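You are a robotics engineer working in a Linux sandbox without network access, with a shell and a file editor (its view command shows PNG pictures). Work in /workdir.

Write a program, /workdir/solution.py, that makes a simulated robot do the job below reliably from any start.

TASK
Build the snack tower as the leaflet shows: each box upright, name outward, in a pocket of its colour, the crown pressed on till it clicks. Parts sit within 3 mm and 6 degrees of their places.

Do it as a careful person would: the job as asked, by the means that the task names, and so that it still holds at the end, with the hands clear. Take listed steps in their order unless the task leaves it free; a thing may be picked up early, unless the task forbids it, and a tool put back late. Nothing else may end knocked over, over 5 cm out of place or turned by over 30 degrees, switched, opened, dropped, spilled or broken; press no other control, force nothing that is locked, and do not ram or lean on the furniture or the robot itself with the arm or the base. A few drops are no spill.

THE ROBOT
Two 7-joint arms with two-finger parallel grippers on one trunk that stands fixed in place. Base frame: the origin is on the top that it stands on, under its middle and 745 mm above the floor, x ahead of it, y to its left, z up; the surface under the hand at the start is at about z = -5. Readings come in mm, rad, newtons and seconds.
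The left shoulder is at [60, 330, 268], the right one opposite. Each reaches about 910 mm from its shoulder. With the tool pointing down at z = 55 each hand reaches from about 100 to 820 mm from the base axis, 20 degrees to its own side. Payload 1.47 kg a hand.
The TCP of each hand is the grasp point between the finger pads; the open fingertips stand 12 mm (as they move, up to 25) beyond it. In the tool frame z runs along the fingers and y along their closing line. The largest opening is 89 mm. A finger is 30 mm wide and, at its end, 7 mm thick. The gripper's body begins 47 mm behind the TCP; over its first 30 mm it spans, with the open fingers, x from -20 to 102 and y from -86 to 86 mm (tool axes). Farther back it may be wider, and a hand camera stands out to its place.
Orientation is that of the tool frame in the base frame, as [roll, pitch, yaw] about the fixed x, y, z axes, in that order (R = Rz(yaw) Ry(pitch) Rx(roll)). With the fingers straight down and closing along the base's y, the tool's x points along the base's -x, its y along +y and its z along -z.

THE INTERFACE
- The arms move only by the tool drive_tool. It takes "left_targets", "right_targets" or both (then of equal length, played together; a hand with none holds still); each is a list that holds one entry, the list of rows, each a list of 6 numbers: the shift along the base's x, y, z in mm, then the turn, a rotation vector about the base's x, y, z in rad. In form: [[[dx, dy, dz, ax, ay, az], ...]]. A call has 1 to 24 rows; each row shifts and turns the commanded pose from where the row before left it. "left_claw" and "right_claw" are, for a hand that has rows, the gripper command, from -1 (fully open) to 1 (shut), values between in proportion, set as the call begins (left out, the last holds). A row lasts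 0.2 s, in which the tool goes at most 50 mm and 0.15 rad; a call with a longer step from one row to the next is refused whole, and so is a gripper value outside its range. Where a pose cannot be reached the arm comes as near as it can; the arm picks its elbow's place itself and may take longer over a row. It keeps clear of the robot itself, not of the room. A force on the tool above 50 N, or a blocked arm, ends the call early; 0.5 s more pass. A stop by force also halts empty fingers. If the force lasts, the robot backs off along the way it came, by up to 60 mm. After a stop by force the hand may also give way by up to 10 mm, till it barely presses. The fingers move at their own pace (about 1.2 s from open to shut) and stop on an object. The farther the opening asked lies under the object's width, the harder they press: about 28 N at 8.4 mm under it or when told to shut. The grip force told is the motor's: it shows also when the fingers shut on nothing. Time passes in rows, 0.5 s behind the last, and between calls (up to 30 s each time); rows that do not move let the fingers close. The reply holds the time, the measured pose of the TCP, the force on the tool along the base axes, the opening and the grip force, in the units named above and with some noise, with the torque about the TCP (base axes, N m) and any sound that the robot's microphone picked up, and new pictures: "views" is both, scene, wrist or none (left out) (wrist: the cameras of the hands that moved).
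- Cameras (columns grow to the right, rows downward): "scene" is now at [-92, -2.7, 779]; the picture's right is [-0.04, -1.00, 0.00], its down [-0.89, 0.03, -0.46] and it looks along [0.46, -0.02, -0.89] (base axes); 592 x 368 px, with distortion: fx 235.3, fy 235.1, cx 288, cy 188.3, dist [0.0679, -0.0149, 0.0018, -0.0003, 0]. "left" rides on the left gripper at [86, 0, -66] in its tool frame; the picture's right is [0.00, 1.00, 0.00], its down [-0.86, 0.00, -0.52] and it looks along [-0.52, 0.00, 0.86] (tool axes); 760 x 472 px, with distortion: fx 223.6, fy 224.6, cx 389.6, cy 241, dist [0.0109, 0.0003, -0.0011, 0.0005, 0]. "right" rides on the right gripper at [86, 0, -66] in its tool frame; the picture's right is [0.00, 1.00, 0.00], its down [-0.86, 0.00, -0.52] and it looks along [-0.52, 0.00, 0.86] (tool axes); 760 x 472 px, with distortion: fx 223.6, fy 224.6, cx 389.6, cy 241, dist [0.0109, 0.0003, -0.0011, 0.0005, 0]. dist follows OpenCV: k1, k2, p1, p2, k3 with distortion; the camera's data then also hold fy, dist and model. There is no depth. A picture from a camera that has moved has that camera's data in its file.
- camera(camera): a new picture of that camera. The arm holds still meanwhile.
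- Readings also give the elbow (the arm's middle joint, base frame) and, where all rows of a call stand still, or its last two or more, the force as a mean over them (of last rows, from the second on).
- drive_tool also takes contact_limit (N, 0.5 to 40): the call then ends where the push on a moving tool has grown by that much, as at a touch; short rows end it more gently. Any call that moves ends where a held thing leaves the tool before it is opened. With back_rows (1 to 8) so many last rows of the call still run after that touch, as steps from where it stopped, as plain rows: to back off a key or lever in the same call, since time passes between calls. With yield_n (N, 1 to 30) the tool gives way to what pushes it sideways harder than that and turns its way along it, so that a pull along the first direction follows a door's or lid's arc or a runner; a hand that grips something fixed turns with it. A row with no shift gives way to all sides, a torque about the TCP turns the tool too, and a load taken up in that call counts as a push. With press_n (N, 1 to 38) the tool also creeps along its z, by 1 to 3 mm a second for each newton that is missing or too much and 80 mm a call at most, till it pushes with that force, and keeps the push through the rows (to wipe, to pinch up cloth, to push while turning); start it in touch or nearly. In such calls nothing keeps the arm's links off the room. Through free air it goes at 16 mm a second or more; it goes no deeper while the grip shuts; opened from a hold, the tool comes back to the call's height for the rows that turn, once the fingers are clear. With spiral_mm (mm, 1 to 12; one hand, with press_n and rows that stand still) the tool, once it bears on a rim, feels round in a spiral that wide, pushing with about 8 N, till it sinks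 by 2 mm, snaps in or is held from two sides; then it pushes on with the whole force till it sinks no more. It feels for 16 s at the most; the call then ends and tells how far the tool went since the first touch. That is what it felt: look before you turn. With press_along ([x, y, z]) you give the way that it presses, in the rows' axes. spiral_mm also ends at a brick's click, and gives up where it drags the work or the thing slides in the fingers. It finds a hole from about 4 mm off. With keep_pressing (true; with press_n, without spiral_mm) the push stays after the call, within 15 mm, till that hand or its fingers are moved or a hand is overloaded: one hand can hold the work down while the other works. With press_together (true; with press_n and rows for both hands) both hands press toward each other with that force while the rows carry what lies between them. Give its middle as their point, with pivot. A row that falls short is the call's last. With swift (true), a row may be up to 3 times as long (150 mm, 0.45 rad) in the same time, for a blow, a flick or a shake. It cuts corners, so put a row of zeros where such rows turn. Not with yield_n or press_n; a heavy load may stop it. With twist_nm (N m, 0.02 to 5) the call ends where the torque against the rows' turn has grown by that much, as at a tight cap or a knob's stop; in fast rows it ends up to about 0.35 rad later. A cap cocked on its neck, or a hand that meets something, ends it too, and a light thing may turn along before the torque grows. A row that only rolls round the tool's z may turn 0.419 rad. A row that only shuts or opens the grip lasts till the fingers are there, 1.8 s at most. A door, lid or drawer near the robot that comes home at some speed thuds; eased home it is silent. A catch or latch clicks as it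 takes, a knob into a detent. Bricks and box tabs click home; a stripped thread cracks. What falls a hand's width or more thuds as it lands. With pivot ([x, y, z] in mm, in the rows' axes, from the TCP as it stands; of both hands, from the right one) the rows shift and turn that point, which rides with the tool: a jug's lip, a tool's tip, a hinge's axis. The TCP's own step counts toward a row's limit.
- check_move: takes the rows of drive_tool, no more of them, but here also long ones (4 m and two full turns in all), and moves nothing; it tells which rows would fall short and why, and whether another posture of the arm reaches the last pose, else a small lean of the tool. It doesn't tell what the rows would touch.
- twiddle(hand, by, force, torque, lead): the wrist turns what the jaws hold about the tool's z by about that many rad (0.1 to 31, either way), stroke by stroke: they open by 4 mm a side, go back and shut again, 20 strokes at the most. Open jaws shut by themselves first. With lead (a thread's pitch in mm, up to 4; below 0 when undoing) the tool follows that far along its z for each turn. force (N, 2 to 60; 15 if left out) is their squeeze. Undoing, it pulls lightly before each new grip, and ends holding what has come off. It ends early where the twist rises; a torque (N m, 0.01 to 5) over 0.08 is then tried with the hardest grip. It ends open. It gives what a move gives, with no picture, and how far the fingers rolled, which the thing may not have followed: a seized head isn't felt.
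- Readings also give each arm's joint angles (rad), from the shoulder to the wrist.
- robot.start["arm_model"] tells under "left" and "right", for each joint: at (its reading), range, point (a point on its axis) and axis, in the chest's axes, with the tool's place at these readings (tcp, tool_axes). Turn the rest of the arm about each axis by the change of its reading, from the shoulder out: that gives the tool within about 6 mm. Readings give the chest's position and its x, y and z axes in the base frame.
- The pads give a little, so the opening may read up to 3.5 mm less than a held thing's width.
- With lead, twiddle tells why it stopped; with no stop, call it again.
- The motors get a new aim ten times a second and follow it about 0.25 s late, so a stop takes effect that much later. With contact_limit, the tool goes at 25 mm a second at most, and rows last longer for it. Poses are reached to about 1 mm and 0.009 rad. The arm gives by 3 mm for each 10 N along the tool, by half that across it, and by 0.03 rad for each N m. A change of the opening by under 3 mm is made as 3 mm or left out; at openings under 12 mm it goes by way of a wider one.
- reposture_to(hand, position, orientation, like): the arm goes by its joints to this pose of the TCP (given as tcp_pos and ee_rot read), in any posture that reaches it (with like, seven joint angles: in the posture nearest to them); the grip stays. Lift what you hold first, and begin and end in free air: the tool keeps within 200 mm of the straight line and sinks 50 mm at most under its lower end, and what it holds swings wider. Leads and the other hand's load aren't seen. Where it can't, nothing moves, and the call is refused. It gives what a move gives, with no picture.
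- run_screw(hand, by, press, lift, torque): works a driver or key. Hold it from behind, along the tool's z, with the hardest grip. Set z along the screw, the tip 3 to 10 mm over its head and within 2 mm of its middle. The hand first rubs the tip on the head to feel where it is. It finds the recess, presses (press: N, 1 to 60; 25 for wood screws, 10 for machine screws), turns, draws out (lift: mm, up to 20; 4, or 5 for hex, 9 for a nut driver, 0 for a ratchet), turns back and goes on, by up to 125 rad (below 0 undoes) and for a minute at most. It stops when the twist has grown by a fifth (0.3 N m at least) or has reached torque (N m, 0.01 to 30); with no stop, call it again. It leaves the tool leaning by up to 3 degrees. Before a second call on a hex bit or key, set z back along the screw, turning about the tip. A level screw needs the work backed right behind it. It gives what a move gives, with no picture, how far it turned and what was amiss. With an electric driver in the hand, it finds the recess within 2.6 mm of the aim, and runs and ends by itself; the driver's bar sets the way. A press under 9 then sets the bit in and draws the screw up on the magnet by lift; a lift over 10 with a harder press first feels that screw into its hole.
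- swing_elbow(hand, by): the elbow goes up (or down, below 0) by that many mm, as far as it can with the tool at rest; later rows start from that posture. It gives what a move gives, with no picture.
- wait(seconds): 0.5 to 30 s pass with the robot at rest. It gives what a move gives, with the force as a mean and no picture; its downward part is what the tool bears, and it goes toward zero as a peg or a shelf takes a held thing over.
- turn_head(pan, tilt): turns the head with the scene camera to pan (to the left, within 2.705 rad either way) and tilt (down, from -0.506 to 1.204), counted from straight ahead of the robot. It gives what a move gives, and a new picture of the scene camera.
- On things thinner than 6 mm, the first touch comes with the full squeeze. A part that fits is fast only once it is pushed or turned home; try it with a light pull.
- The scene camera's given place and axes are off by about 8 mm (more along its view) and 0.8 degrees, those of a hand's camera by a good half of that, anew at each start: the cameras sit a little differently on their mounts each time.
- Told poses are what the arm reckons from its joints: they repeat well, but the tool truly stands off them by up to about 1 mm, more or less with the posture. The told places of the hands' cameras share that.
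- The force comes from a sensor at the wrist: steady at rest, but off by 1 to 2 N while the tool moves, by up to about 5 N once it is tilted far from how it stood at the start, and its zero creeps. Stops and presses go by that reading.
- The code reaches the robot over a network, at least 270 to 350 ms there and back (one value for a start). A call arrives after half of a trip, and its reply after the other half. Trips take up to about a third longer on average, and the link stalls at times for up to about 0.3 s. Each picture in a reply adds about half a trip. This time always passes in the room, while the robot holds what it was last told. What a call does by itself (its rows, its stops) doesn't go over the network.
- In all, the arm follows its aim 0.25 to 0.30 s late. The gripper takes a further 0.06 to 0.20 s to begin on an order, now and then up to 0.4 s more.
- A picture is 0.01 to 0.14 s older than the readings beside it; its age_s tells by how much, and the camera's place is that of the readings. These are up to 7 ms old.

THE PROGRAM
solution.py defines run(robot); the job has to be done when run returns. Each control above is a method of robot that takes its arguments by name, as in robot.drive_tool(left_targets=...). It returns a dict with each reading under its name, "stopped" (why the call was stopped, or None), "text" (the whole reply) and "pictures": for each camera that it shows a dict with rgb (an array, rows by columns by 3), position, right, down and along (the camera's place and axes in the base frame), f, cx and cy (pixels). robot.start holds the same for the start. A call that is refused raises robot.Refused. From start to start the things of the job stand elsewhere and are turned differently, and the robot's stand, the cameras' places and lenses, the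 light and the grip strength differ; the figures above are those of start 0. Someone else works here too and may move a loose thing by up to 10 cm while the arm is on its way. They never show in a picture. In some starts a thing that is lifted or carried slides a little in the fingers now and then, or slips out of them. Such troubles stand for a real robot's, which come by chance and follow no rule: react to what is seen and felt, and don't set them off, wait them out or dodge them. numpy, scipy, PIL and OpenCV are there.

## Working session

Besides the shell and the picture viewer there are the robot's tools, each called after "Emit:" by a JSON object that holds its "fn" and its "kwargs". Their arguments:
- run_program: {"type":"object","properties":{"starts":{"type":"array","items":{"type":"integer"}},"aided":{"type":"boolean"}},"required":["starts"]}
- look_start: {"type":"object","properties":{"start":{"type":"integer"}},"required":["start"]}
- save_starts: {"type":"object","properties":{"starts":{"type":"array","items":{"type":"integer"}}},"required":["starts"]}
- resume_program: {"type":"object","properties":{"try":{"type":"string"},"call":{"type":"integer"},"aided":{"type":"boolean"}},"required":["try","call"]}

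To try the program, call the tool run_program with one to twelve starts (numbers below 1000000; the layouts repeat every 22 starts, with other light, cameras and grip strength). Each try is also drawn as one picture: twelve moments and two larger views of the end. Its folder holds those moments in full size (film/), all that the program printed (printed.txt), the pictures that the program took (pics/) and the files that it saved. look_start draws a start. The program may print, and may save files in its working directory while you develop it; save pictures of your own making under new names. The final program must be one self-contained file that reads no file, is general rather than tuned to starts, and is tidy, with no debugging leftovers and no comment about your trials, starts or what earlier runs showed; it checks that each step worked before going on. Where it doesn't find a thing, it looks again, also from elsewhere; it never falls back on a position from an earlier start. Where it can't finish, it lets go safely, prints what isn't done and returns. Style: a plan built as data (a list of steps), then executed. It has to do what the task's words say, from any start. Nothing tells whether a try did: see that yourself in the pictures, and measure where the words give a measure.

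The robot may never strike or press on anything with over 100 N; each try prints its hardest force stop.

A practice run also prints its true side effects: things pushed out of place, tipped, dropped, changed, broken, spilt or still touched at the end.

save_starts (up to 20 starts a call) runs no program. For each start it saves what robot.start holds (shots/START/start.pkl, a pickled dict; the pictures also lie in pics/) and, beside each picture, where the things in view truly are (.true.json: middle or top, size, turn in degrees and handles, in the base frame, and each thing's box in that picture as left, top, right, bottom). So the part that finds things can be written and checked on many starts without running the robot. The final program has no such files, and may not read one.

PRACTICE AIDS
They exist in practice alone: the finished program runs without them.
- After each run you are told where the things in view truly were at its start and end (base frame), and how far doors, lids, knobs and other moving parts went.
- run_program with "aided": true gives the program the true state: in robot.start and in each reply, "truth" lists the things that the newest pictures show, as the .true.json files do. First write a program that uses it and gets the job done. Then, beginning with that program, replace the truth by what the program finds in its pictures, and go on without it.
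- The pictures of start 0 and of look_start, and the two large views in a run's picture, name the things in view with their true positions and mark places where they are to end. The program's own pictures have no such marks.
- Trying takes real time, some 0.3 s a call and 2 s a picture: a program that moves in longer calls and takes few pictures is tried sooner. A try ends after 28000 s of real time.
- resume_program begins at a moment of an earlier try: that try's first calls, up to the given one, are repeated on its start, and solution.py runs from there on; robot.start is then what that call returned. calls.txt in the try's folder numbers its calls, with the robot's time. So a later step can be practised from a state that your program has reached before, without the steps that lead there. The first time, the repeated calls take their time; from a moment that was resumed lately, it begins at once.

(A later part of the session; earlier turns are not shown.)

```bash
cd /workdir && wc -l src/* && ls dev | head -100 && ls
```

```text
    19 src/00_head.py
    29 src/05_plan.py
    83 src/10_math.py
   282 src/20_shapes.py
   116 src/25_kinematics.py
   221 src/30_views.py
    56 src/35_calib.py
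    80 src/37_colour.py
   108 src/40_kinds.py
    48 src/48_stereo.py
   360 src/50_scene.py
   298 src/60_planner.py
   159 src/70_arms.py
   389 src/80_builder.py
  2248 total
c0.pkl
cal.pkl
cal2.pkl
cam.py
cands.pkl
d.py
e1.py
e2.py
e3.py
e4.py
e5.py
e6.py
e7.py
ed.py
err.py
ex.py
explib.py
faces.pkl
fin.py
hook.py
ik0.py
kin.py
m1.py
m2.py
m3.py
m4.py
m5.py
meas.py
mont.py
p1.py
p1all.sh
res.sh
sol.py
surv
t1.py
t10.py
t11.py
t12.py
t13.py
t2.py
t20.py
t21.py
t22.py
t23.py
t24.py
t25.py
t26.py
t27.py
t3.py
t30.py
t31.py
t32.py
t33.py
t34.py
t35.py
t36.py
t37.py
t38.py
t39.py
t4.py
t40.py
t41.py
t42.py
t43.py
t44.py
t45.py
t46.py
t47.py
t48.py
t5.py
t6.py
t7.py
t8.py
t9.py
build.sh
dev
pics
runs
shots
solution.py
src
start0
```

```bash
cd /workdir && cat src/0* src/10* src/20* src/40*
```

```text
"""Builds the snack tower of the leaflet with the two arms and their hand cameras.

The job is the list PLAN.  For each step the part is found in the pictures, a grip is chosen
that works both where it stands and where it belongs, and the result is checked by sight.
Lengths are in mm, angles in rad and poses are 4x4 matrices.  A part's own frame has its
origin under its middle, z up and its front (name, bow, sign) towards -y.
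"""
from collections import namedtuple
from contextlib import contextmanager, suppress
from copy import copy
from functools import cached_property, lru_cache
from itertools import chain, product

import cv2
import numpy as np
from scipy.sparse.csgraph import dijkstra
from scipy.spatial import Delaunay, cKDTree
from scipy.spatial.transform import Rotation



# ---------------------------------------------------------------- the job

# A seat lies at a radius and height from the part named by "on", at each of the turns (degrees)
# from the front of the part named by "facing"; the part "sighted_by" shows where that is.
Step = namedtuple("Step", "action part on facing sighted_by radius height turns",
                  defaults=(None,) * 6)
Seat = namedtuple("Seat", "step turned")
QUARTERS = (0, 90, 180, 270)
PLAN = [
    Step("survey", "table"),
    Step("stand", "base"),
    Step("fit", "drum", "base", "base", "base", 0, 14, QUARTERS),
    Step("fit", "yellow box", "base", "base", "base", 68, 14, QUARTERS),
    Step("fit", "green box", "base", "base", "base", 68, 14, (45, 135, 225, 315)),
    Step("inspect", "base"),
    Step("fit", "large hoop", "base", "base", "base", 0, 30, (0,)),
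    Step("centre", "large hoop"),
    Step("fit", "tier", "drum", "base", "base", 0, 79, QUARTERS),
    Step("fit", "purple box", "tier", "tier", "tier", 37, 5.7, QUARTERS),
    Step("inspect", "tier"),
    Step("fit", "small hoop", "tier", "base", "tier", 0, 19.5, (0,)),
    Step("centre", "small hoop"),
    Step("fit", "crown", "tier", "base", "tier", 0, 72, QUARTERS),
    Step("press", "crown"),
    Step("fit", "topper", "crown", "base", "crown", 0, 14, (0,)),
    Step("inspect", "crown"),
]

# ---------------------------------------------------------------- geometry

X, Y, Z = np.eye(3)
DEG = np.pi / 180
CHANCE = np.random.default_rng(0)
inverse = np.linalg.inv


def length(vectors):
    return np.linalg.norm(vectors, axis=-1)


def unit(vectors):
    return vectors / np.maximum(length(vectors), 1e-9)[..., None]


def turn(axis, angle):
    """Rotation matrices about axis 0, 1 or 2."""
    angle = np.asarray(angle, float)
    i, j = (axis + 1) % 3, (axis + 2) % 3
    matrix = np.zeros(angle.shape + (3, 3))
    matrix[..., axis, axis] = 1
    matrix[..., i, i] = matrix[..., j, j] = np.cos(angle)
    matrix[..., j, i] = np.sin(angle)
    matrix[..., i, j] = -matrix[..., j, i]
    return matrix


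def frame(shift=(0, 0, 0), rotation=np.eye(3)):
    shift = np.asarray(shift, float)
    pose = np.zeros(np.broadcast_shapes(shift.shape[:-1], rotation.shape[:-2]) + (4, 4))
    pose[..., :3, :3], pose[..., :3, 3], pose[..., 3, 3] = rotation, shift, 1
    return pose


def spin(angle):
    return frame(rotation=turn(2, angle))


def rotated(pose, vectors):
    return vectors @ np.swapaxes(pose[..., :3, :3], -1, -2)


def carried(pose, points):
    return rotated(pose, np.atleast_2d(points)) + pose[..., None, :3, 3]


def nudged(pose, twist):
    """The pose shifted by twist[:3] and turned by twist[3:] about its origin, in outer axes."""
    twist = np.array(twist, float)
    rotation = Rotation.from_rotvec(twist[..., 3:]).as_matrix()
    return frame(pose[:3, 3] + twist[..., :3], rotation @ pose[:3, :3])


def twist_between(start, end):
    rotation = Rotation.from_matrix(end[:3, :3] @ start[:3, :3].T)
    return np.r_[end[:3, 3] - start[:3, 3], rotation.as_rotvec()]


def apart(first, second):
    """Distance and angle between two poses."""
    twist = twist_between(first, second)
    return length(twist[:3]), length(twist[3:])


def is_near(first, second, distance, degrees):
    return np.all(np.less(apart(first, second), (distance, degrees * DEG)))


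def spread(span, pitch):
    """Evenly spaced fractions of a span, about one pitch apart."""
    count = max(1, round(span / pitch))
    return (np.arange(count) + 0.5) / count


def lattice(*axes):
    return np.stack(np.meshgrid(*axes, indexing="ij"), -1).reshape(-1, len(axes))



def gridded(points, pitch):
    return np.unique(np.round(points / pitch), axis=0) * pitch

# ---------------------------------------------------------------- shapes of the parts

(UNSEEN, PALE, OTHER, YELLOW, GREEN, LILAC, VIOLET, PINK, MAGENTA, WOOD, GLARE,
 GOLD, LABEL, BARE, ANY) = range(15)


class Shape:
    """A rigid thing as coloured patches, edges and the solids that hide what is behind it.

    A patch is its middle, its area vector and its colour.  An edge point is its place, its
    direction and two normals, if any: of a surface that must be seen edge-on for it to be an
    outline, and of one that must face away.
    """

    def __init__(self, pitch=5):
        self.pitch = pitch
        self.patches, self.edges = np.zeros((0, 7)), np.zeros((0, 12))
        self.blocks, self.rounds = [], []

    def add_patches(self, points, areas, colour):
        areas = np.broadcast_to(areas, points.shape)
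        self.patches = np.r_[self.patches, np.c_[points, areas, np.full(len(points), colour)]]

    def add_edges(self, points, ways, edge_on=0, averted=0):
        self.edges = np.r_[self.edges, np.hstack(np.broadcast_arrays(points, ways, edge_on, averted))]

    def line(self, start, end, pitch=4):
        way = np.subtract(end, start)
        self.add_edges(start + (0.08 + 0.84 * spread(length(way), pitch))[:, None] * way, unit(way))

    def circle(self, radius, height, wall=0, grazing=0.0):
        """With wall 1 or -1 it counts only where the wall outside or inside it faces away,
        or is seen from above at less than the grazing angle."""
        axes = turn(2, 2 * np.pi * spread(10 * np.sqrt(radius), 1))
        self.add_edges(radius * axes[..., 0] + height * Z, axes[..., 1],
                       averted=wall * axes[..., 0] - grazing * Z)

    def rectangle(self, middle, u, v, pitch=4):
        corners = middle + np.array([u + v, v - u, -u - v, u - v])
        for k in range(4):
            self.line(corners[k - 1], corners[k], pitch)

    def face(self, middle, u, v, colour):
        """A flat patchwork with half sides u and v that faces along u x v."""
        steps = 2 * lattice(*(spread(2 * length(half), self.pitch) for half in (u, v))) - 1
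        self.add_patches(middle + steps @ [u, v], 4 * np.cross(u, v) / len(steps), colour)

    def block(self, low, high, colour, edged=True):
        middle, half = np.add(low, high) / 2, np.diag(np.subtract(high, low) / 2)
        self.blocks.append((low, high))
        for k in range(3):
            u, v, w = half[k - 2], half[k - 1], half[k]
            self.face(middle + w, u, v, colour)
            self.face(middle - w, v, u, colour)
            for corner in (u + v, v - u, -u - v, u - v) if edged else ():
                self.line(middle + corner - w, middle + corner + w, np.sqrt(length(w) / 2))

    def lathe(self, profile, colour):
        """A surface of revolution; its profile (radius, height) runs from foot to top."""
        for (r0, z0), (r1, z1) in zip(profile, profile[1:]):
            fractions = spread(np.hypot(r1 - r0, z1 - z0), self.pitch)
            for fraction in fractions:
                radius, height = r0 + fraction * (r1 - r0), z0 + fraction * (z1 - z0)
                out = turn(2, 2 * np.pi * spread(2 * np.pi * radius, self.pitch))[..., 0]
                share = 2 * np.pi * radius / len(out) / len(fractions)
                self.add_patches(radius * out + height * Z,
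                                 share * ((z1 - z0) * out - (r1 - r0) * Z), colour)

    def rod(self, radius, foot, top, colour):
        self.lathe([(radius, foot), (radius, top)], colour)
        self.rounds.append((radius, foot, top, False))
        out = turn(2, 2 * np.pi * spread(72, 1))[..., 0]
        for height in foot + (top - foot) * spread(top - foot, self.pitch):
            self.add_edges(radius * out + height * Z, Z, edge_on=out)

    @cached_property
    def points(self):
        return self.patches[self.patches[:, 6] != BARE, :3]

    @cached_property
    def tree(self):
        return cKDTree(self.points)

    @cached_property
    def beads(self):
        """Some of the points, as balls of no size."""
        points = CHANCE.permutation(self.points)[:200]
        return np.c_[points, np.zeros(len(points))]

    def edges_along(self, way):
        """The shape with only those edges that run one way."""
        shape = copy(self)
        shape.edges = self.edges[abs(self.edges[:, 3:6] @ way) > 0.9]
        return shape

    def hides(self, points, eye, grown):
        """Which points the solids, grown by so much, hide from the eye (all in own frame)."""
        rays = eye - points + 1e-7
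        hidden = np.zeros(len(points), bool)
        for low, high in self.blocks:
            a, b = (np.subtract(low, grown) - points) / rays, (np.add(high, grown) - points) / rays
            near, far = np.minimum(a, b).max(1), np.maximum(a, b).min(1)
            hidden |= np.maximum(near, 0) < np.minimum(far, 1)
        flat = (rays[:, :2] ** 2).sum(1)
        nearest = -(points[:, :2] * rays[:, :2]).sum(1) / flat
        for radius, foot, top, hollow in self.rounds:
            radius = radius if hollow else radius + grown
            square = nearest ** 2 - ((points[:, :2] ** 2).sum(1) - radius ** 2) / flat
            half = np.sqrt(np.maximum(square, 0))
            a, b = ((level - points[:, 2]) / rays[:, 2] for level in (foot - grown, top + grown))
            near, far = np.minimum(a, b).clip(0, 1), np.maximum(a, b).clip(0, 1)
            if hollow:
                hit = np.any([(near < t) & (t < far) for t in (nearest - half, nearest + half)], 0)
            else:
                hit = np.maximum(near, nearest - half) < np.minimum(far, nearest + half)
            hidden |= hit & (square > 0)
        return hidden


class Assembly(Shape):
    """Parts that have been fitted together, as one shape in the frame of the first."""

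    def __init__(self, parts):
        super().__init__()
        self.members = [(part.shape, inverse(parts[0].pose) @ part.pose) for part in parts]
        for shape, pose in self.members:
            self.add_patches(carried(pose, shape.patches[:, :3]),
                             rotated(pose, shape.patches[:, 3:6]), shape.patches[:, 6])
            self.add_edges(carried(pose, shape.edges[:, :3]),
                           *(rotated(pose, shape.edges[:, k:k + 3]) for k in (3, 6, 9)))

    def hides(self, points, eye, grown):
        return np.any([shape.hides(carried(inverse(pose), points), carried(inverse(pose), eye), grown)
                       for shape, pose in self.members], 0)


def add_pockets(shape, colours, radius, floor, top):
    for k, colour in enumerate(colours):
        along, inward, _ = turn(2, 2 * np.pi * k / len(colours)).T
        middle = -radius * inward
        offsets = shape.patches[:, :3] - middle
        inside = (abs(offsets @ along) < 23) & (abs(offsets @ inward) < 11)
        shape.patches[inside, 6] = ANY
        shape.rectangle(middle + top * Z, 22.4 * along, 10.4 * inward, 6)
        shape.face(middle + floor * Z, 22 * along, 10 * inward, colour)


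def base_shape():
    shape = Shape()
    shape.lathe([(95, 0), (95, 14), (88.5, 14)], GOLD)
    shape.lathe([(88.5, 14), (88.5, 30), (55.4, 30)], PALE)
    shape.lathe([(50, 14), (12, 14)], GOLD)
    shape.block((-7, -7, 14), (7, 7, 28), ANY, edged=False)
    add_pockets(shape, (YELLOW, GREEN) * 4, 68, 14, 30)
    shape.circle(88.5, 30)
    shape.circle(55.4, 30)
    shape.rounds.append((88.5, 0, 30, False))
    return shape


def drum_shape():
    shape = Shape()
    shape.lathe([(10, 0), (28, 0)], PINK)
    shape.rod(28, 0, 79, PINK)
    shape.lathe([(28, 79), (10, 79)], PINK)
    shape.block((-7, -7, 79), (7, 7, 92.3), ANY)
    shape.rectangle(92.3 * Z, 7 * X, 7 * Y, 2)
    shape.circle(28, 79)
    shape.circle(28, 0.5)
    return shape


def tier_shape():
    shape = Shape()
    shape.lathe([(12, 0), (61, 0), (61, 6)], GOLD)
    shape.lathe([(61, 6), (61, 18.4), (24.7, 18.4)], PALE)
    shape.lathe([(24, 6), (13, 6)], GOLD)
    shape.rod(12, 15, 72, ANY)
    shape.lathe([(12, 72), (4, 72), (4, 82)], ANY)
    add_pockets(shape, (LILAC,) * 4, 37, 6, 18.4)
    for radius, height in ((61, 18.4), (24.7, 18.4), (12, 72)):
        shape.circle(radius, height)
    shape.rounds.append((61, 0, 18.4, False))
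    return shape


def box_shape(colour, height):
    """A snack box: two biscuits and a stripe in front, a label and a bar code behind."""
    shape = Shape(pitch=3)
    shape.block((-20.8, -8.85, 0.1), (20.8, 8.85, height - 0.2), colour)
    x, y, z = shape.patches[:, :3].T
    for half, low, high in ((16.5, 0.45, 0.95), (15, 0.1, 0.36)):
        shape.patches[(y > 8.8) & (abs(x) < half) & (z > low * height) & (z < high * height),
                      6] = LABEL
        shape.rectangle(9 * Y + (low + high) / 2 * height * Z, half * X,
                        (high - low) / 2 * height * Z, 8)
    shape.patches[(y < -8.8) & (np.hypot(abs(x) - 9.3, z - 0.54 * height) < 6.7), 6] = WOOD
    for level in (0.35, 0.39):
        shape.line((-21, -9, level * height), (21, -9, level * height), 6)
    return shape


BAND = 17.8


def hoop_shape(radius, bow):
    """A band with a fan of loops, the bow, which reaches so far from its knot."""
    shape, inner, top = Shape(), radius - 2, BAND
    shape.lathe([(radius, 0.5), (radius, top), (inner, top), (inner, 0.5)], VIOLET)
    for ring in ((radius, top, 1, 0.4), (inner, top, -1, 0.4), (radius, 0.5, -1), (inner, 0.5, 1)):
        shape.circle(*ring)
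    shape.rounds.append((radius - 1, 2, top, True))
    for half, low, high in ((0.95, 0.3, 1.05), (0.55, 1.05, 1.35)):
        shape.block((-half * bow, -radius - 11, low * bow), (half * bow, -radius - 2, high * bow),
                    VIOLET, edged=False)
    return shape


def crown_shape():
    shape = Shape()
    shape.lathe([(5, 0), (14, 0)], MAGENTA)
    shape.lathe([(14, 0), (17.5, 6), (19.3, 14), (18, 22), (14, 28.6), (3.2, 30.7)], MAGENTA)
    for ring in ((3.2, 30.7), (14, 28.6)):
        shape.circle(*ring)
    shape.rounds += [(18, 5, 22, False), (14, 0, 28.6, False)]
    return shape


def holder_shape():
    shape = Shape()
    shape.block((-25, -25, 0), (25, 25, 12), WOOD)
    shape.block((-4.5, -4.5, 12), (4.5, 4.5, 32), ANY, edged=False)
    shape.lathe([(52, 0), (44, 0)], BARE)
    return shape


def topper_shape():
    """A stick, its tip at the origin, with a sign of twelve lobes in front of it."""
    shape = Shape(pitch=3)
    shape.rod(2, 0, 75, ANY)
    for height in (0, 75):
        shape.circle(2, height)
    centre = 69.5 * Z - 2.5 * Y
    disc = lattice(np.arange(-26, 27, 4), [0], np.arange(-26, 27, 4))
    shape.add_patches(centre + disc[length(disc) < 24], -16 * Y, MAGENTA)
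    shape.add_patches(centre + disc[length(disc) < 27], 16 * Y, PALE)
    for lobe in 2 * np.pi * spread(12, 1):
        axes = turn(1, lobe + np.array([-0.7, 0, 0.7]))
        for radius, facing in ((6.8, Y), (4.8, Y), (6.8, -Y)):
            points = centre + 20.7 * turn(1, lobe)[:, 0] + radius * axes[..., 0]
            shape.add_edges(points, axes[..., 2], averted=facing + 0.12 * Z)
    for wide, high in ((24, 11), (19, 19), (11, 24)):
        shape.blocks.append((centre - (wide, 0.8, high), centre + (wide, 0.8, high)))
    return shape


def tip_reach(gap):
    """How far the fingertips stand beyond the TCP."""
    return np.interp(gap, (0, 15, 30, 45, 60, 75, 89), (25, 25.6, 25.3, 24, 21.6, 17.6, 12))


@lru_cache(maxsize=None)
def hand_shape(gap):
    shape, tip, half = Shape(), tip_reach(gap), gap / 2
    shape.blocks.append(((-30, -54, -160), (27, 54, -47)))
    for side in (-1, 1):
        for inner, outer, back, front in ((0, 7, 10, 0), (0, 13, 50, 10), (0, 30, 70, 44),
                                          (-8, 52, 95, 56)):
            y0, y1 = sorted((side * (half + inner), side * (half + outer)))
            shape.blocks.append(((-15, y0, tip - back), (15, y1, tip - front)))
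    return shape


def fingertip_shape():
    """The inner outlines of the wide open fingers, as their own camera sees them."""
    shape = Shape()
    for y in (-44.5, 44.5):
        shape.line((-14.5, y, -20), (-14.5, y, 8), 2)
        shape.line((-12, y, 11), (12, y, 11), 2)
    return shape



# ---------------------------------------------------------------- the parts and how to hold them

# slack: the further opening that a grip needs.  A rough grip turns or dents the part, so it
# serves to move it on the table but not to seat it.
Grip = namedtuple("Grip", "tool width cost slack is_rough", defaults=(0, False))


def grips_at(centre, headings, width, cost=0.0, depth=11, most=180):
    """Grips whose fingertips reach so deep past a point of a part, tilted up to so many degrees.

    At heading 0 the fingers close along the part's y.
    """
    tilts = [tilt for tilt in range(-165, 181, 15) if abs(tilt) <= most]
    return [Grip(frame(centre, turn(2, heading) @ turn(1, tilt) @ turn(2, flip) @ DOWN)
                 @ frame((depth - tip_reach(width)) * Z), width, cost)
            for heading, tilt, flip in lattice(headings, tilts, (0, 180)) * DEG]


def box_grips(height):
    grips = []
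    for level, extra in ((height - 15, 0), (height / 2, 3), (20, 5)):
        for aside in (0, -1, 1, -1.7, 1.7):
            grips += grips_at((12 * aside, 0, level), [0], 18, extra + 3 * abs(aside))
            grips += grips_at((0, 5 * aside, level), [90], 42, extra + 1 + abs(aside))
    return grips + [grip._replace(slack=0.5 * abs(skew), is_rough=True)
                    for end, skew in product((-15, 15), (-45, -33, -20, 20, 33, 45))
                    for grip in grips_at((end, 0, height - 15), [skew], 18, 4 + 0.3 * abs(skew))]


def bow_grips(radius, bow, is_rough=False):
    """By the bow of a hoop, best with the camera over the ring."""
    grips = (grips_at((0, -radius - 14, bow), [90], 2 * bow, 0, 0.27 * bow, 0)
             + grips_at((0, -radius - 14, 1.15 * bow), [90], 2 * bow, 3, 6, 45))
    return [grip._replace(cost=grip.cost + 6 * (grip.tool[1, 0] < 0), is_rough=is_rough)
            for grip in grips]


def band_grips(radius, depth, cost):
    return [grip for heading in range(45, 316, 30) for grip in grips_at(
        turn(2, heading * DEG) @ (0, 1.3 - radius, BAND - 3), [heading], 4, cost, depth - 3, 30)]


class Kind:
    """A kind of part.

    usual: how well its colours and its edges match in a good sighting.
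    squeeze: by how much the fingers are told to close past its width.
    handles: grips that can be had while it is in its seat.
    sinks: how far the hand lowers it from where it could first touch.
    slides: how far it then slides down by itself, where the fingers cannot follow.
    swivel: by how many degrees it may turn about the fingers; 0 if they square it up.
    blur: the shift in the hand (mm, degrees) that cannot be told from the dent of the grip.
    play: by how much its pose may be off when it is looked at again.
    rests: the ways, other than upright, in which it can lie on the table.
    twins: the turns that leave its outline, but not its colours, as they are.
    plain_radius: within this radius, its colours are the same for all twins.
    vague_turns: turns about its axis that only its edges tell apart.
    """

    def __init__(self, name, shape, usual, grips=(), handles=(), squeeze=9, sinks=17, slides=0,
                 swivel=1.5, count=1, blur=(0, 0), play=loose(2, 4, 1.2), rests=(),
                 twins=(np.eye(4),), plain_radius=0, vague_turns=()):
        self.name, self.shape, self.count, self.grips, self.blur = name, shape, count, grips, blur
        (self.usual_quality, self.usual_support), self.handles, self.slides = usual, handles, slides
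        self.squeeze, self.sinks, self.swivel, self.play = squeeze, sinks, swivel, play
        self.twins, self.vague_turns = np.array(twins), np.array(vague_turns) * DEG
        self.telling_patches = shape.patches[length(shape.patches[:, :2]) >= plain_radius]
        self.plain_part = Shape()
        self.plain_part.rounds = [solid for solid in shape.rounds if solid[0] < plain_radius]
        self.rests = [np.eye(4)]
        for axis, degrees in rests:
            rotation = turn(axis, degrees * DEG)
            points = shape.points @ rotation.T
            self.rests.append(frame(-np.r_[points[:, :2].mean(0), points[:, 2].min()], rotation))


def box_kind(name, colour, height, quality):
    return Kind(name, box_shape(colour, height), (quality, 0.75), box_grips(height), squeeze=5,
                swivel=0, count=4, rests=[(0, 90), (0, -90), (1, 90), (1, -90), (0, 180)],
                blur=(1.6, 1.5), twins=spin([0, np.pi]), vague_turns=(-30, -15, 15, 30))


def hoop_kind(name, radius, bow, grips, **traits):
    return Kind(name, hoop_shape(radius, bow), (0.75, 0.8), grips, bow_grips(radius, bow),
                play=loose(2, 0, 1.2), twins=spin(np.arange(360) * DEG),
                plain_radius=radius + 1, **traits)


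ALL_ROUND = range(0, 180, 15)
KINDS = {kind.name: kind for kind in (
    Kind("base", base_shape(), (0.5, 0.85), grips_at((0, 0, 26), (0, 90), 14, 0, 6, 30),
         twins=spin([0, np.pi / 4])),
    Kind("tier", tier_shape(), (0.4, 0.82), grips_at((0, 0, 54), ALL_ROUND, 24),
         rests=[(0, 132)], vague_turns=range(15, 90, 15)),
    hoop_kind("large hoop", 84.2, 26, bow_grips(84.2, 26) + band_grips(84.2, 11, 8), sinks=60),
    hoop_kind("small hoop", 55.7, 20, bow_grips(55.7, 20, is_rough=True) + band_grips(55.7, 7, 0),
              squeeze=6, sinks=8, slides=40),
    Kind("drum", drum_shape(), (0.85, 0.78), grips_at((0, 0, 60), ALL_ROUND, 56),
         rests=[(0, 90)], vague_turns=range(15, 90, 15)),
    box_kind("yellow box", YELLOW, 75, 0.8), box_kind("green box", GREEN, 75, 0.7),
    box_kind("purple box", LILAC, 62, 0.7),
    Kind("crown", crown_shape(), (0.9, 0.8), grips_at((0, 0, 18), ALL_ROUND, 38), sinks=11,
         rests=[(0, 90), (0, 180)]),
    Kind("holder", holder_shape(), (0.8, 0.8)),
    Kind("topper", topper_shape(), (0.6, 0.7), grips_at((0, -0.6, 69), [0], 5, most=90),
         play=loose(1, 4, 0.5, 1.5), rests=[(0, 90), (0, -90)], twins=spin([0, np.pi])))}
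```

```bash
cd /workdir && cat src/50* 
```

```text
# ---------------------------------------------------------------- what stands where

ACROSS = np.arange(-1300, 1301, 20)


class Thing:
    """A part: where it is (None: not known), and the part and seat that it has been fitted to."""

    def __init__(self, kind):
        self.kind, self.name, self.shape = kind, kind.name, kind.shape
        self.pose = self.last_place = self.parent = self.seat = None
        self.faced = False


class Finding(namedtuple("Finding", "pose quality support weight count")):
    """A fitted pose: how well the colours of so many pixels and so many edge points bear it out."""

    @property
    def merit(self):
        return 0.6 * min(self.quality, 1.3) + self.support

    @property
    def is_credible(self):
        return self.support > 0.45 and (self.merit > 0.8 or self.weight < 80)


class Scene:
    """What the program knows of the table.

    fence: how far ahead the arms may swing at each y of ACROSS.  A bare wall shows in no stereo
    pair and may stand at a slant, so they go farther out only where a part lies.
    """

    def __init__(self):
        self.table, self.tower_in_doubt = 0.0, False
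        self.things = [Thing(kind) for kind in KINDS.values() for _ in range(kind.count)]
        self.clutter = cKDTree(lattice(np.arange(150, 900, 30), np.arange(-900, 900, 30), [200]))
        self.table_spots, self.fence = np.zeros((0, 3)), 680 - abs(ACROSS) / 4

    def named(self, name):
        return [thing for thing in self.things if thing.name == name]

    def the(self, name):
        return self.named(name)[0]

    def known(self, but=()):
        return [thing for thing in self.things if thing.pose is not None and thing not in but]

    def bodies(self, but=()):
        return [(thing.shape, thing.pose, 1.0) for thing in self.known(but)]

    def points(self, but=()):
        return np.concatenate([np.zeros((0, 3))] + [carried(thing.pose, thing.shape.points)
                                                    for thing in self.known(but)])

    def move(self, thing, pose):
        """Notes a new pose; what has been fitted to the thing goes along."""
        for other in self.known():
            if other.parent is thing:
                self.move(other, pose @ inverse(thing.pose) @ other.pose)
        thing.pose, thing.last_place = pose, pose[:3, 3]

    def forget(self, thing):
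        """Notes that a thing is not where it was; the tower is later sought as a whole."""
        if thing.name == "base" or any(other.parent is thing for other in self.things):
            self.tower_in_doubt = True
        else:
            thing.pose = thing.parent = thing.seat = None

    def family(self, thing):
        """The thing and all that has been fitted to it."""
        return [thing] + [part for other in self.things if other.parent is thing
                          for part in self.family(other)]

    def unit_of(self, thing):
        """The thing and the parts that sit directly on it, which are sighted together."""
        return [thing] + [other for other in self.things if other.parent is thing]

    def outline(self, thing):
        parts = self.unit_of(thing)
        return Assembly(parts) if parts[1:] else thing.shape

    def unexplained(self, views, but=()):
        """The views with their labels, less the pixels that the known things account for."""
        pictures = [(view, view.labels.copy()) for view in views]
        for view, labels in pictures:
            for thing in self.known(but):
                view.blank(labels, thing.shape, thing.pose)
        return pictures

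    def shown_match(self, thing, pictures, pose):
        """How well the colours match on those patches of the thing that nothing hides."""
        shape, bodies = self.outline(thing), self.bodies(self.unit_of(thing))
        alone = shape is thing.shape
        if not (alone and thing.name in ("base", "tier")):
            bodies.append((shape, pose, -1.0))
        match = colour_match(pictures, thinned(shape.patches, 500 if alone else 3000), pose,
                             bodies=bodies)
        return match._replace(quality=match.quality / (thing.kind.usual_quality if alone else 0.8))

    def judge(self, thing, pictures, pose, freedom):
        """Fits the thing near a pose; a merit above 1 means that it is there."""
        views = [view for view, _ in pictures]
        fit = fit_edges(views, self.outline(thing), pose, freedom, self.bodies(self.unit_of(thing)))
        match = self.shown_match(thing, pictures, fit.pose)
        support = fit.support / thing.kind.usual_support if fit.count > 14 else 0.7 * (match.quality > 0.4)
        return Finding(fit.pose, match.quality, support, match.weight, fit.count)

    def track(self, thing, views, freedom=None, facing=False):
        """Fits the thing anew near its known pose; False if the views show that it is not there."""
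        pictures = [(view, view.labels) for view in views]
        freedom = thing.kind.play if freedom is None else freedom
        finding = self.judge(thing, pictures, thing.pose, freedom)
        if finding.count < 20 and (finding.weight < 60 or thing.seat and finding.quality > -0.2):
            return True
        if finding.merit < 1.1 and finding.support < 0.9:
            pose = fit_colours(self.unexplained(views, self.family(thing)), self.outline(thing),
                               thing.pose, 3 * freedom)
            other = self.judge(thing, pictures, pose, freedom)
            if other.merit > finding.merit + 0.15 and other.support > finding.support and other.count > 14:
                finding = other
        if finding.is_credible:
            self.move(thing, self.face(thing, pictures, finding.pose) if facing else finding.pose)
        return finding.is_credible

    def track_in_hand(self, thing, view, held):
        """The thing's pose in the tool's frame, or None.

        The grip narrows a box, so only its edges from finger to finger are used, and only a clear
        shift counts.
        """
        self.move(thing, view.tool @ held)
        if not thing.kind.swivel:
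            thing.shape = thing.shape.edges_along(held[1, :3])
        found = self.track(thing, [view], play_in_hand(view.tool, thing.pose, thing.kind.swivel))
        thing.shape, seen = thing.kind.shape, inverse(view.tool) @ thing.pose
        if not found:
            return None
        return held if is_near(held, seen, *thing.kind.blur) else seen

    def review(self, view, but):
        """Forgets the loose things under the camera that are gone; tells whether there are any."""
        gone = []
        for thing in self.known(but):
            if thing.parent is None and unit(view.eye[:3, 3] - thing.pose[:3, 3])[2] > 0.72:
                match = self.shown_match(thing, [(view, view.labels)], thing.pose)
                in_view = (view.read(view.labels, carried(thing.pose, thing.shape.points)) != UNSEEN).mean()
                if (in_view > 0.5 and match.weight > 250 and match.quality < 0.3
                        and not self.track(thing, [view])):
                    gone.append(thing)
        for thing in gone:
            self.forget(thing)
        return bool(gone)

    def settle(self, thing, seat):
        """Notes whether the thing, as last seen, is in the seat."""
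        seated = is_near(thing.pose, self.seat_pose(seat), 5, 180 if thing.kind.handles else 10)
        thing.parent, thing.seat = (self.the(seat.step.on), seat) if seated else (None, None)

    def find_tower(self, views):
        """Finds the base, with all that is on it, near where it was."""
        base = self.the("base")
        if self.track(base, views, loose(2, 2, 1)):
            return True
        skin, whole, was = Shape(), Assembly(self.family(base)), base.pose
        points = carried(was, whole.patches[:, :3] + unit(whole.patches[:, 3:6]))
        bodies = self.bodies([base])
        skin.patches = whole.patches[np.any([view.shows(points, bodies) for view in views], 0)]
        pictures = self.unexplained(views, self.family(base))
        for guess in colour_guesses(pictures, skin, np.eye(4), self.spots(was[:3, 3]), 3):
            poses = guess @ spin(np.radians(QUARTERS))
            gains = colour_match(pictures, skin.patches, poses).gain
            self.move(base, poses[np.argmax(gains * (1 + 0.01 * poses[:, :, 0] @ was[:, 0]))])
            if self.track(base, views, loose(3, 4)):
                return True
        self.move(base, was)
        return False

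    def check_seats(self, under, views):
        """Looks at a part and those fitted to it; returns the ones that are out of their seats."""
        parts = [thing for thing in self.family(self.the("base")) if thing.seat
                 and (under in (thing, thing.parent) or thing is under.parent and thing.name == "tier")]
        for thing in parts:
            seat, is_bare = thing.seat, not self.family(thing)[1:]
            if is_bare:
                self.move(thing, self.seat_pose(seat))
            if not self.track(thing, views, loose(1.7, 3, 1.5, 0.7), facing=True):
                self.forget(thing)
            elif is_bare:
                self.settle(thing, seat)
        return [thing for thing in parts if thing.seat is None]

    def face(self, thing, pictures, pose):
        """Chooses among the poses that share one outline; notes whether the choice was clear."""
        poses = pose @ thing.kind.twins
        bodies = self.bodies([thing]) + [(thing.kind.plain_part, pose, 2.0)]
        gains, qualities, weights = colour_match(pictures, thing.kind.telling_patches, poses,
                                                 bodies=bodies)
        best = gains.argmax()
        clear = len(gains) == 1 or gains[best] - max(np.median(gains), 0) > 20
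        if len(gains) > 2:
            clear &= qualities[best] > 0.55 or weights[0] > 0.6 * weights[best] or not thing.faced
            near = np.arange(best - 30, best + 31)
            peak = (gains.take(near, mode="wrap") - 0.6 * gains[best]).clip(1e-9)
            best = round(np.average(near, weights=peak)) % len(gains)
        if thing.faced and not clear:
            return pose
        thing.faced = clear
        return poses[best]

    def seek(self, thing, pictures, spots, rests, count, freedom):
        """Findings of the thing, resting in one of these ways at one of the spots; best first."""
        findings = []
        for rest in rests:
            for pose in colour_guesses(pictures, thing.shape, rest, spots, count):
                first = self.judge(thing, pictures, pose, freedom)
                if first.merit > 0.6 and first.weight > 25:
                    tries = [nudged(first.pose, np.r_[0, 0, 0, angle * first.pose[:3, 2]])
                             for angle in thing.kind.vague_turns]
                    first = max([first] + [self.judge(thing, pictures, other, loose(2, 5))
                                           for other in tries], key=lambda each: each.merit)
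                    thing.faced = False
                    pose = self.face(thing, pictures, first.pose)
                    findings.append(self.judge(thing, pictures, pose, freedom / 2))
        return sorted(findings, key=lambda finding: -finding.merit)

    def detect(self, name, views, spots, rests=(np.eye(4),), freedom=loose(2, 3)):
        """Looks for the unknown things of a kind, resting in one of these ways at the spots."""
        missing = [thing for thing in self.named(name) if thing.pose is None]
        while missing:
            pictures = self.unexplained(views)
            findings = self.seek(missing[0], pictures, spots, rests, len(missing) + 3, freedom)
            taken = []
            for finding in findings:
                if missing and finding.merit * min(1, finding.weight / 60) > 1.1 and all(
                        apart(finding.pose, pose)[0] > 25 for pose in taken):
                    thing = missing.pop()
                    thing.faced = False
                    self.move(thing, self.face(thing, pictures, finding.pose))
                    taken.append(finding.pose)
                    self.fence_in(thing)
            if not taken:
                break

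    def fence_in(self, thing):
        x, y, _ = max(carried(thing.pose, thing.shape.points).tolist())
        self.fence = np.maximum(self.fence, x + 75 - abs(ACROSS - y) / 4)

    def free_seats(self, step):
        taken = [thing.seat for thing in self.things]
        return [Seat(step, turned) for turned in step.turns if Seat(step, turned) not in taken]

    def find_in_seats(self, thing, views):
        pictures = [(view, view.labels) for view in views]
        tower = [part.name for part in self.family(self.the("base"))]
        for step in PLAN:
            for seat in self.free_seats(step) if step.part == thing.name and step.on in tower else ():
                finding = self.judge(thing, pictures, self.seat_pose(seat), loose(1.5, 3, 1.5))
                if finding.merit > 1.1 and finding.weight > 60 and finding.quality > 0.3:
                    self.move(thing, self.face(thing, pictures, finding.pose))
                    return self.settle(thing, seat)

    def search(self, thing, views, spots):
        """Looks for a lost thing in its seats, then standing and lying at any of the spots."""
        self.find_in_seats(thing, views)
        if thing.pose is None and thing.name == "topper":
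            holder = self.the("holder")
            if holder.pose is not None and not self.track(holder, views):
                self.forget(holder)
            self.detect("holder", views, spots)
            self.find_topper(views)
        else:
            self.detect(thing.name, views, spots)
        if thing.pose is None and thing.kind.rests[1:]:
            self.detect(thing.name, views, spots, thing.kind.rests[1:])

    def calibrate(self, views):
        """Learns the cameras' mounts and the table's height from the base and the tier."""
        things = [thing for thing in self.known() if thing.name in ("base", "tier")]
        lenses = list(dict.fromkeys(view.lens for view in views))
        for doubt in (6, 3, 1):
            sightings = [sighting_of(view, index, thing.shape, thing.pose, loose(doubt, doubt, doubt),
                                     self.bodies([thing]), 0.5)
                         for view in views for index, thing in enumerate(things)]
            for lens in lenses if doubt < 6 else ():
                view = finger_view([view for view in views if view.lens is lens])
                sightings.append(sighting_of(view, None, fingertip_shape(), view.tool,
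                                             loose(1, 0, 2 * doubt), [], 0.1))
            poses = adjust(list(filter(None, sightings)), lenses, [thing.pose for thing in things])
            for thing, pose in zip(things, poses):
                self.move(thing, pose)
                self.table = pose[2, 3]

    def refine(self, views):
        """Calibrates with all the views and fits the parts on the table anew."""
        self.calibrate(views)
        self.forget(self.the("topper"))
        for thing in self.known():
            self.move(thing, frame((self.table - thing.pose[2, 3]) * Z) @ thing.pose)
            self.track(thing, views, facing=True)
        self.find_topper(views)

    def read_survey(self, views):
        """Finds the parts and the clutter in pairs of views; False if even the base is missing."""
        for lens in {view.lens for view in views}:
            lens.balance([view for view in views if view.lens is lens])
        base, pictures = self.the("base"), self.unexplained(views[::2])
        pose = max(colour_guesses(pictures, base.shape, np.eye(4), self.spots(), 4),
                   key=lambda pose: colour_match(pictures, base.shape.patches, pose).gain)
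        self.move(base, pose)
        self.calibrate(views)
        base.pose = None
        for name in KINDS:
            if name != "topper":
                self.detect(name, views[::2], self.spots())
            if base.pose is None:
                return False
            if name == "tier":
                self.calibrate(views)
        self.refine(views)
        points = survey_points(views, self.table)
        robot = np.concatenate([view.balls for view in views[::2]])
        for centre in np.unique(robot, axis=0):
            points = points[length(points - centre[:3]) > centre[3] + 25]
        ours = cKDTree(np.r_[self.points(), TRUNK.data])
        self.clutter = cKDTree(solid_clutter(points[ours.query(points)[0] > 25], self.table))
        self.map_table()
        return True

    def map_table(self):
        """Notes the spots that are surely on the table: those between the parts and the arms."""
        hull = Delaunay(np.r_[self.points()[::20], list(SHOULDERS.values())][:, :2])
        spots = self.spots()
        self.table_spots = spots[hull.find_simplex(spots[:, :2]) >= 0]

    def seat_pose(self, seat):
        step, degrees = seat
        front = self.the(step.facing).pose[:3, 0]
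        heading = np.arctan2(front[1], front[0]) + degrees * DEG
        return (frame(self.the(step.on).pose[:3, 3], turn(2, heading))
                @ frame((0, -step.radius, step.height)))

    def spots(self, near=None):
        spots = lattice(np.arange(-100, 850, 12), np.arange(-850, 750, 12), [self.table])
        return spots if near is None else spots[length((spots - near)[:, :2]) < 220]

    def find_topper(self, views):
        """Looks for the topper in its holder."""
        topper, holder = self.the("topper"), self.the("holder")
        if holder.pose is not None:
            pictures = self.unexplained(views, [topper])
            poses = holder.pose @ frame(12 * Z, turn(2, np.arange(0, 360, 10) * DEG))
            gains = colour_match(pictures, topper.shape.patches, poses).gain
            finding = max((self.judge(topper, pictures, pose, loose(0.5, 5, 0, 2))
                           for pose in poses[np.argsort(-gains)[:4]]), key=lambda each: each.merit)
            if finding.merit > 1:
                topper.faced = False
                self.move(topper, self.face(topper, pictures, finding.pose))
```

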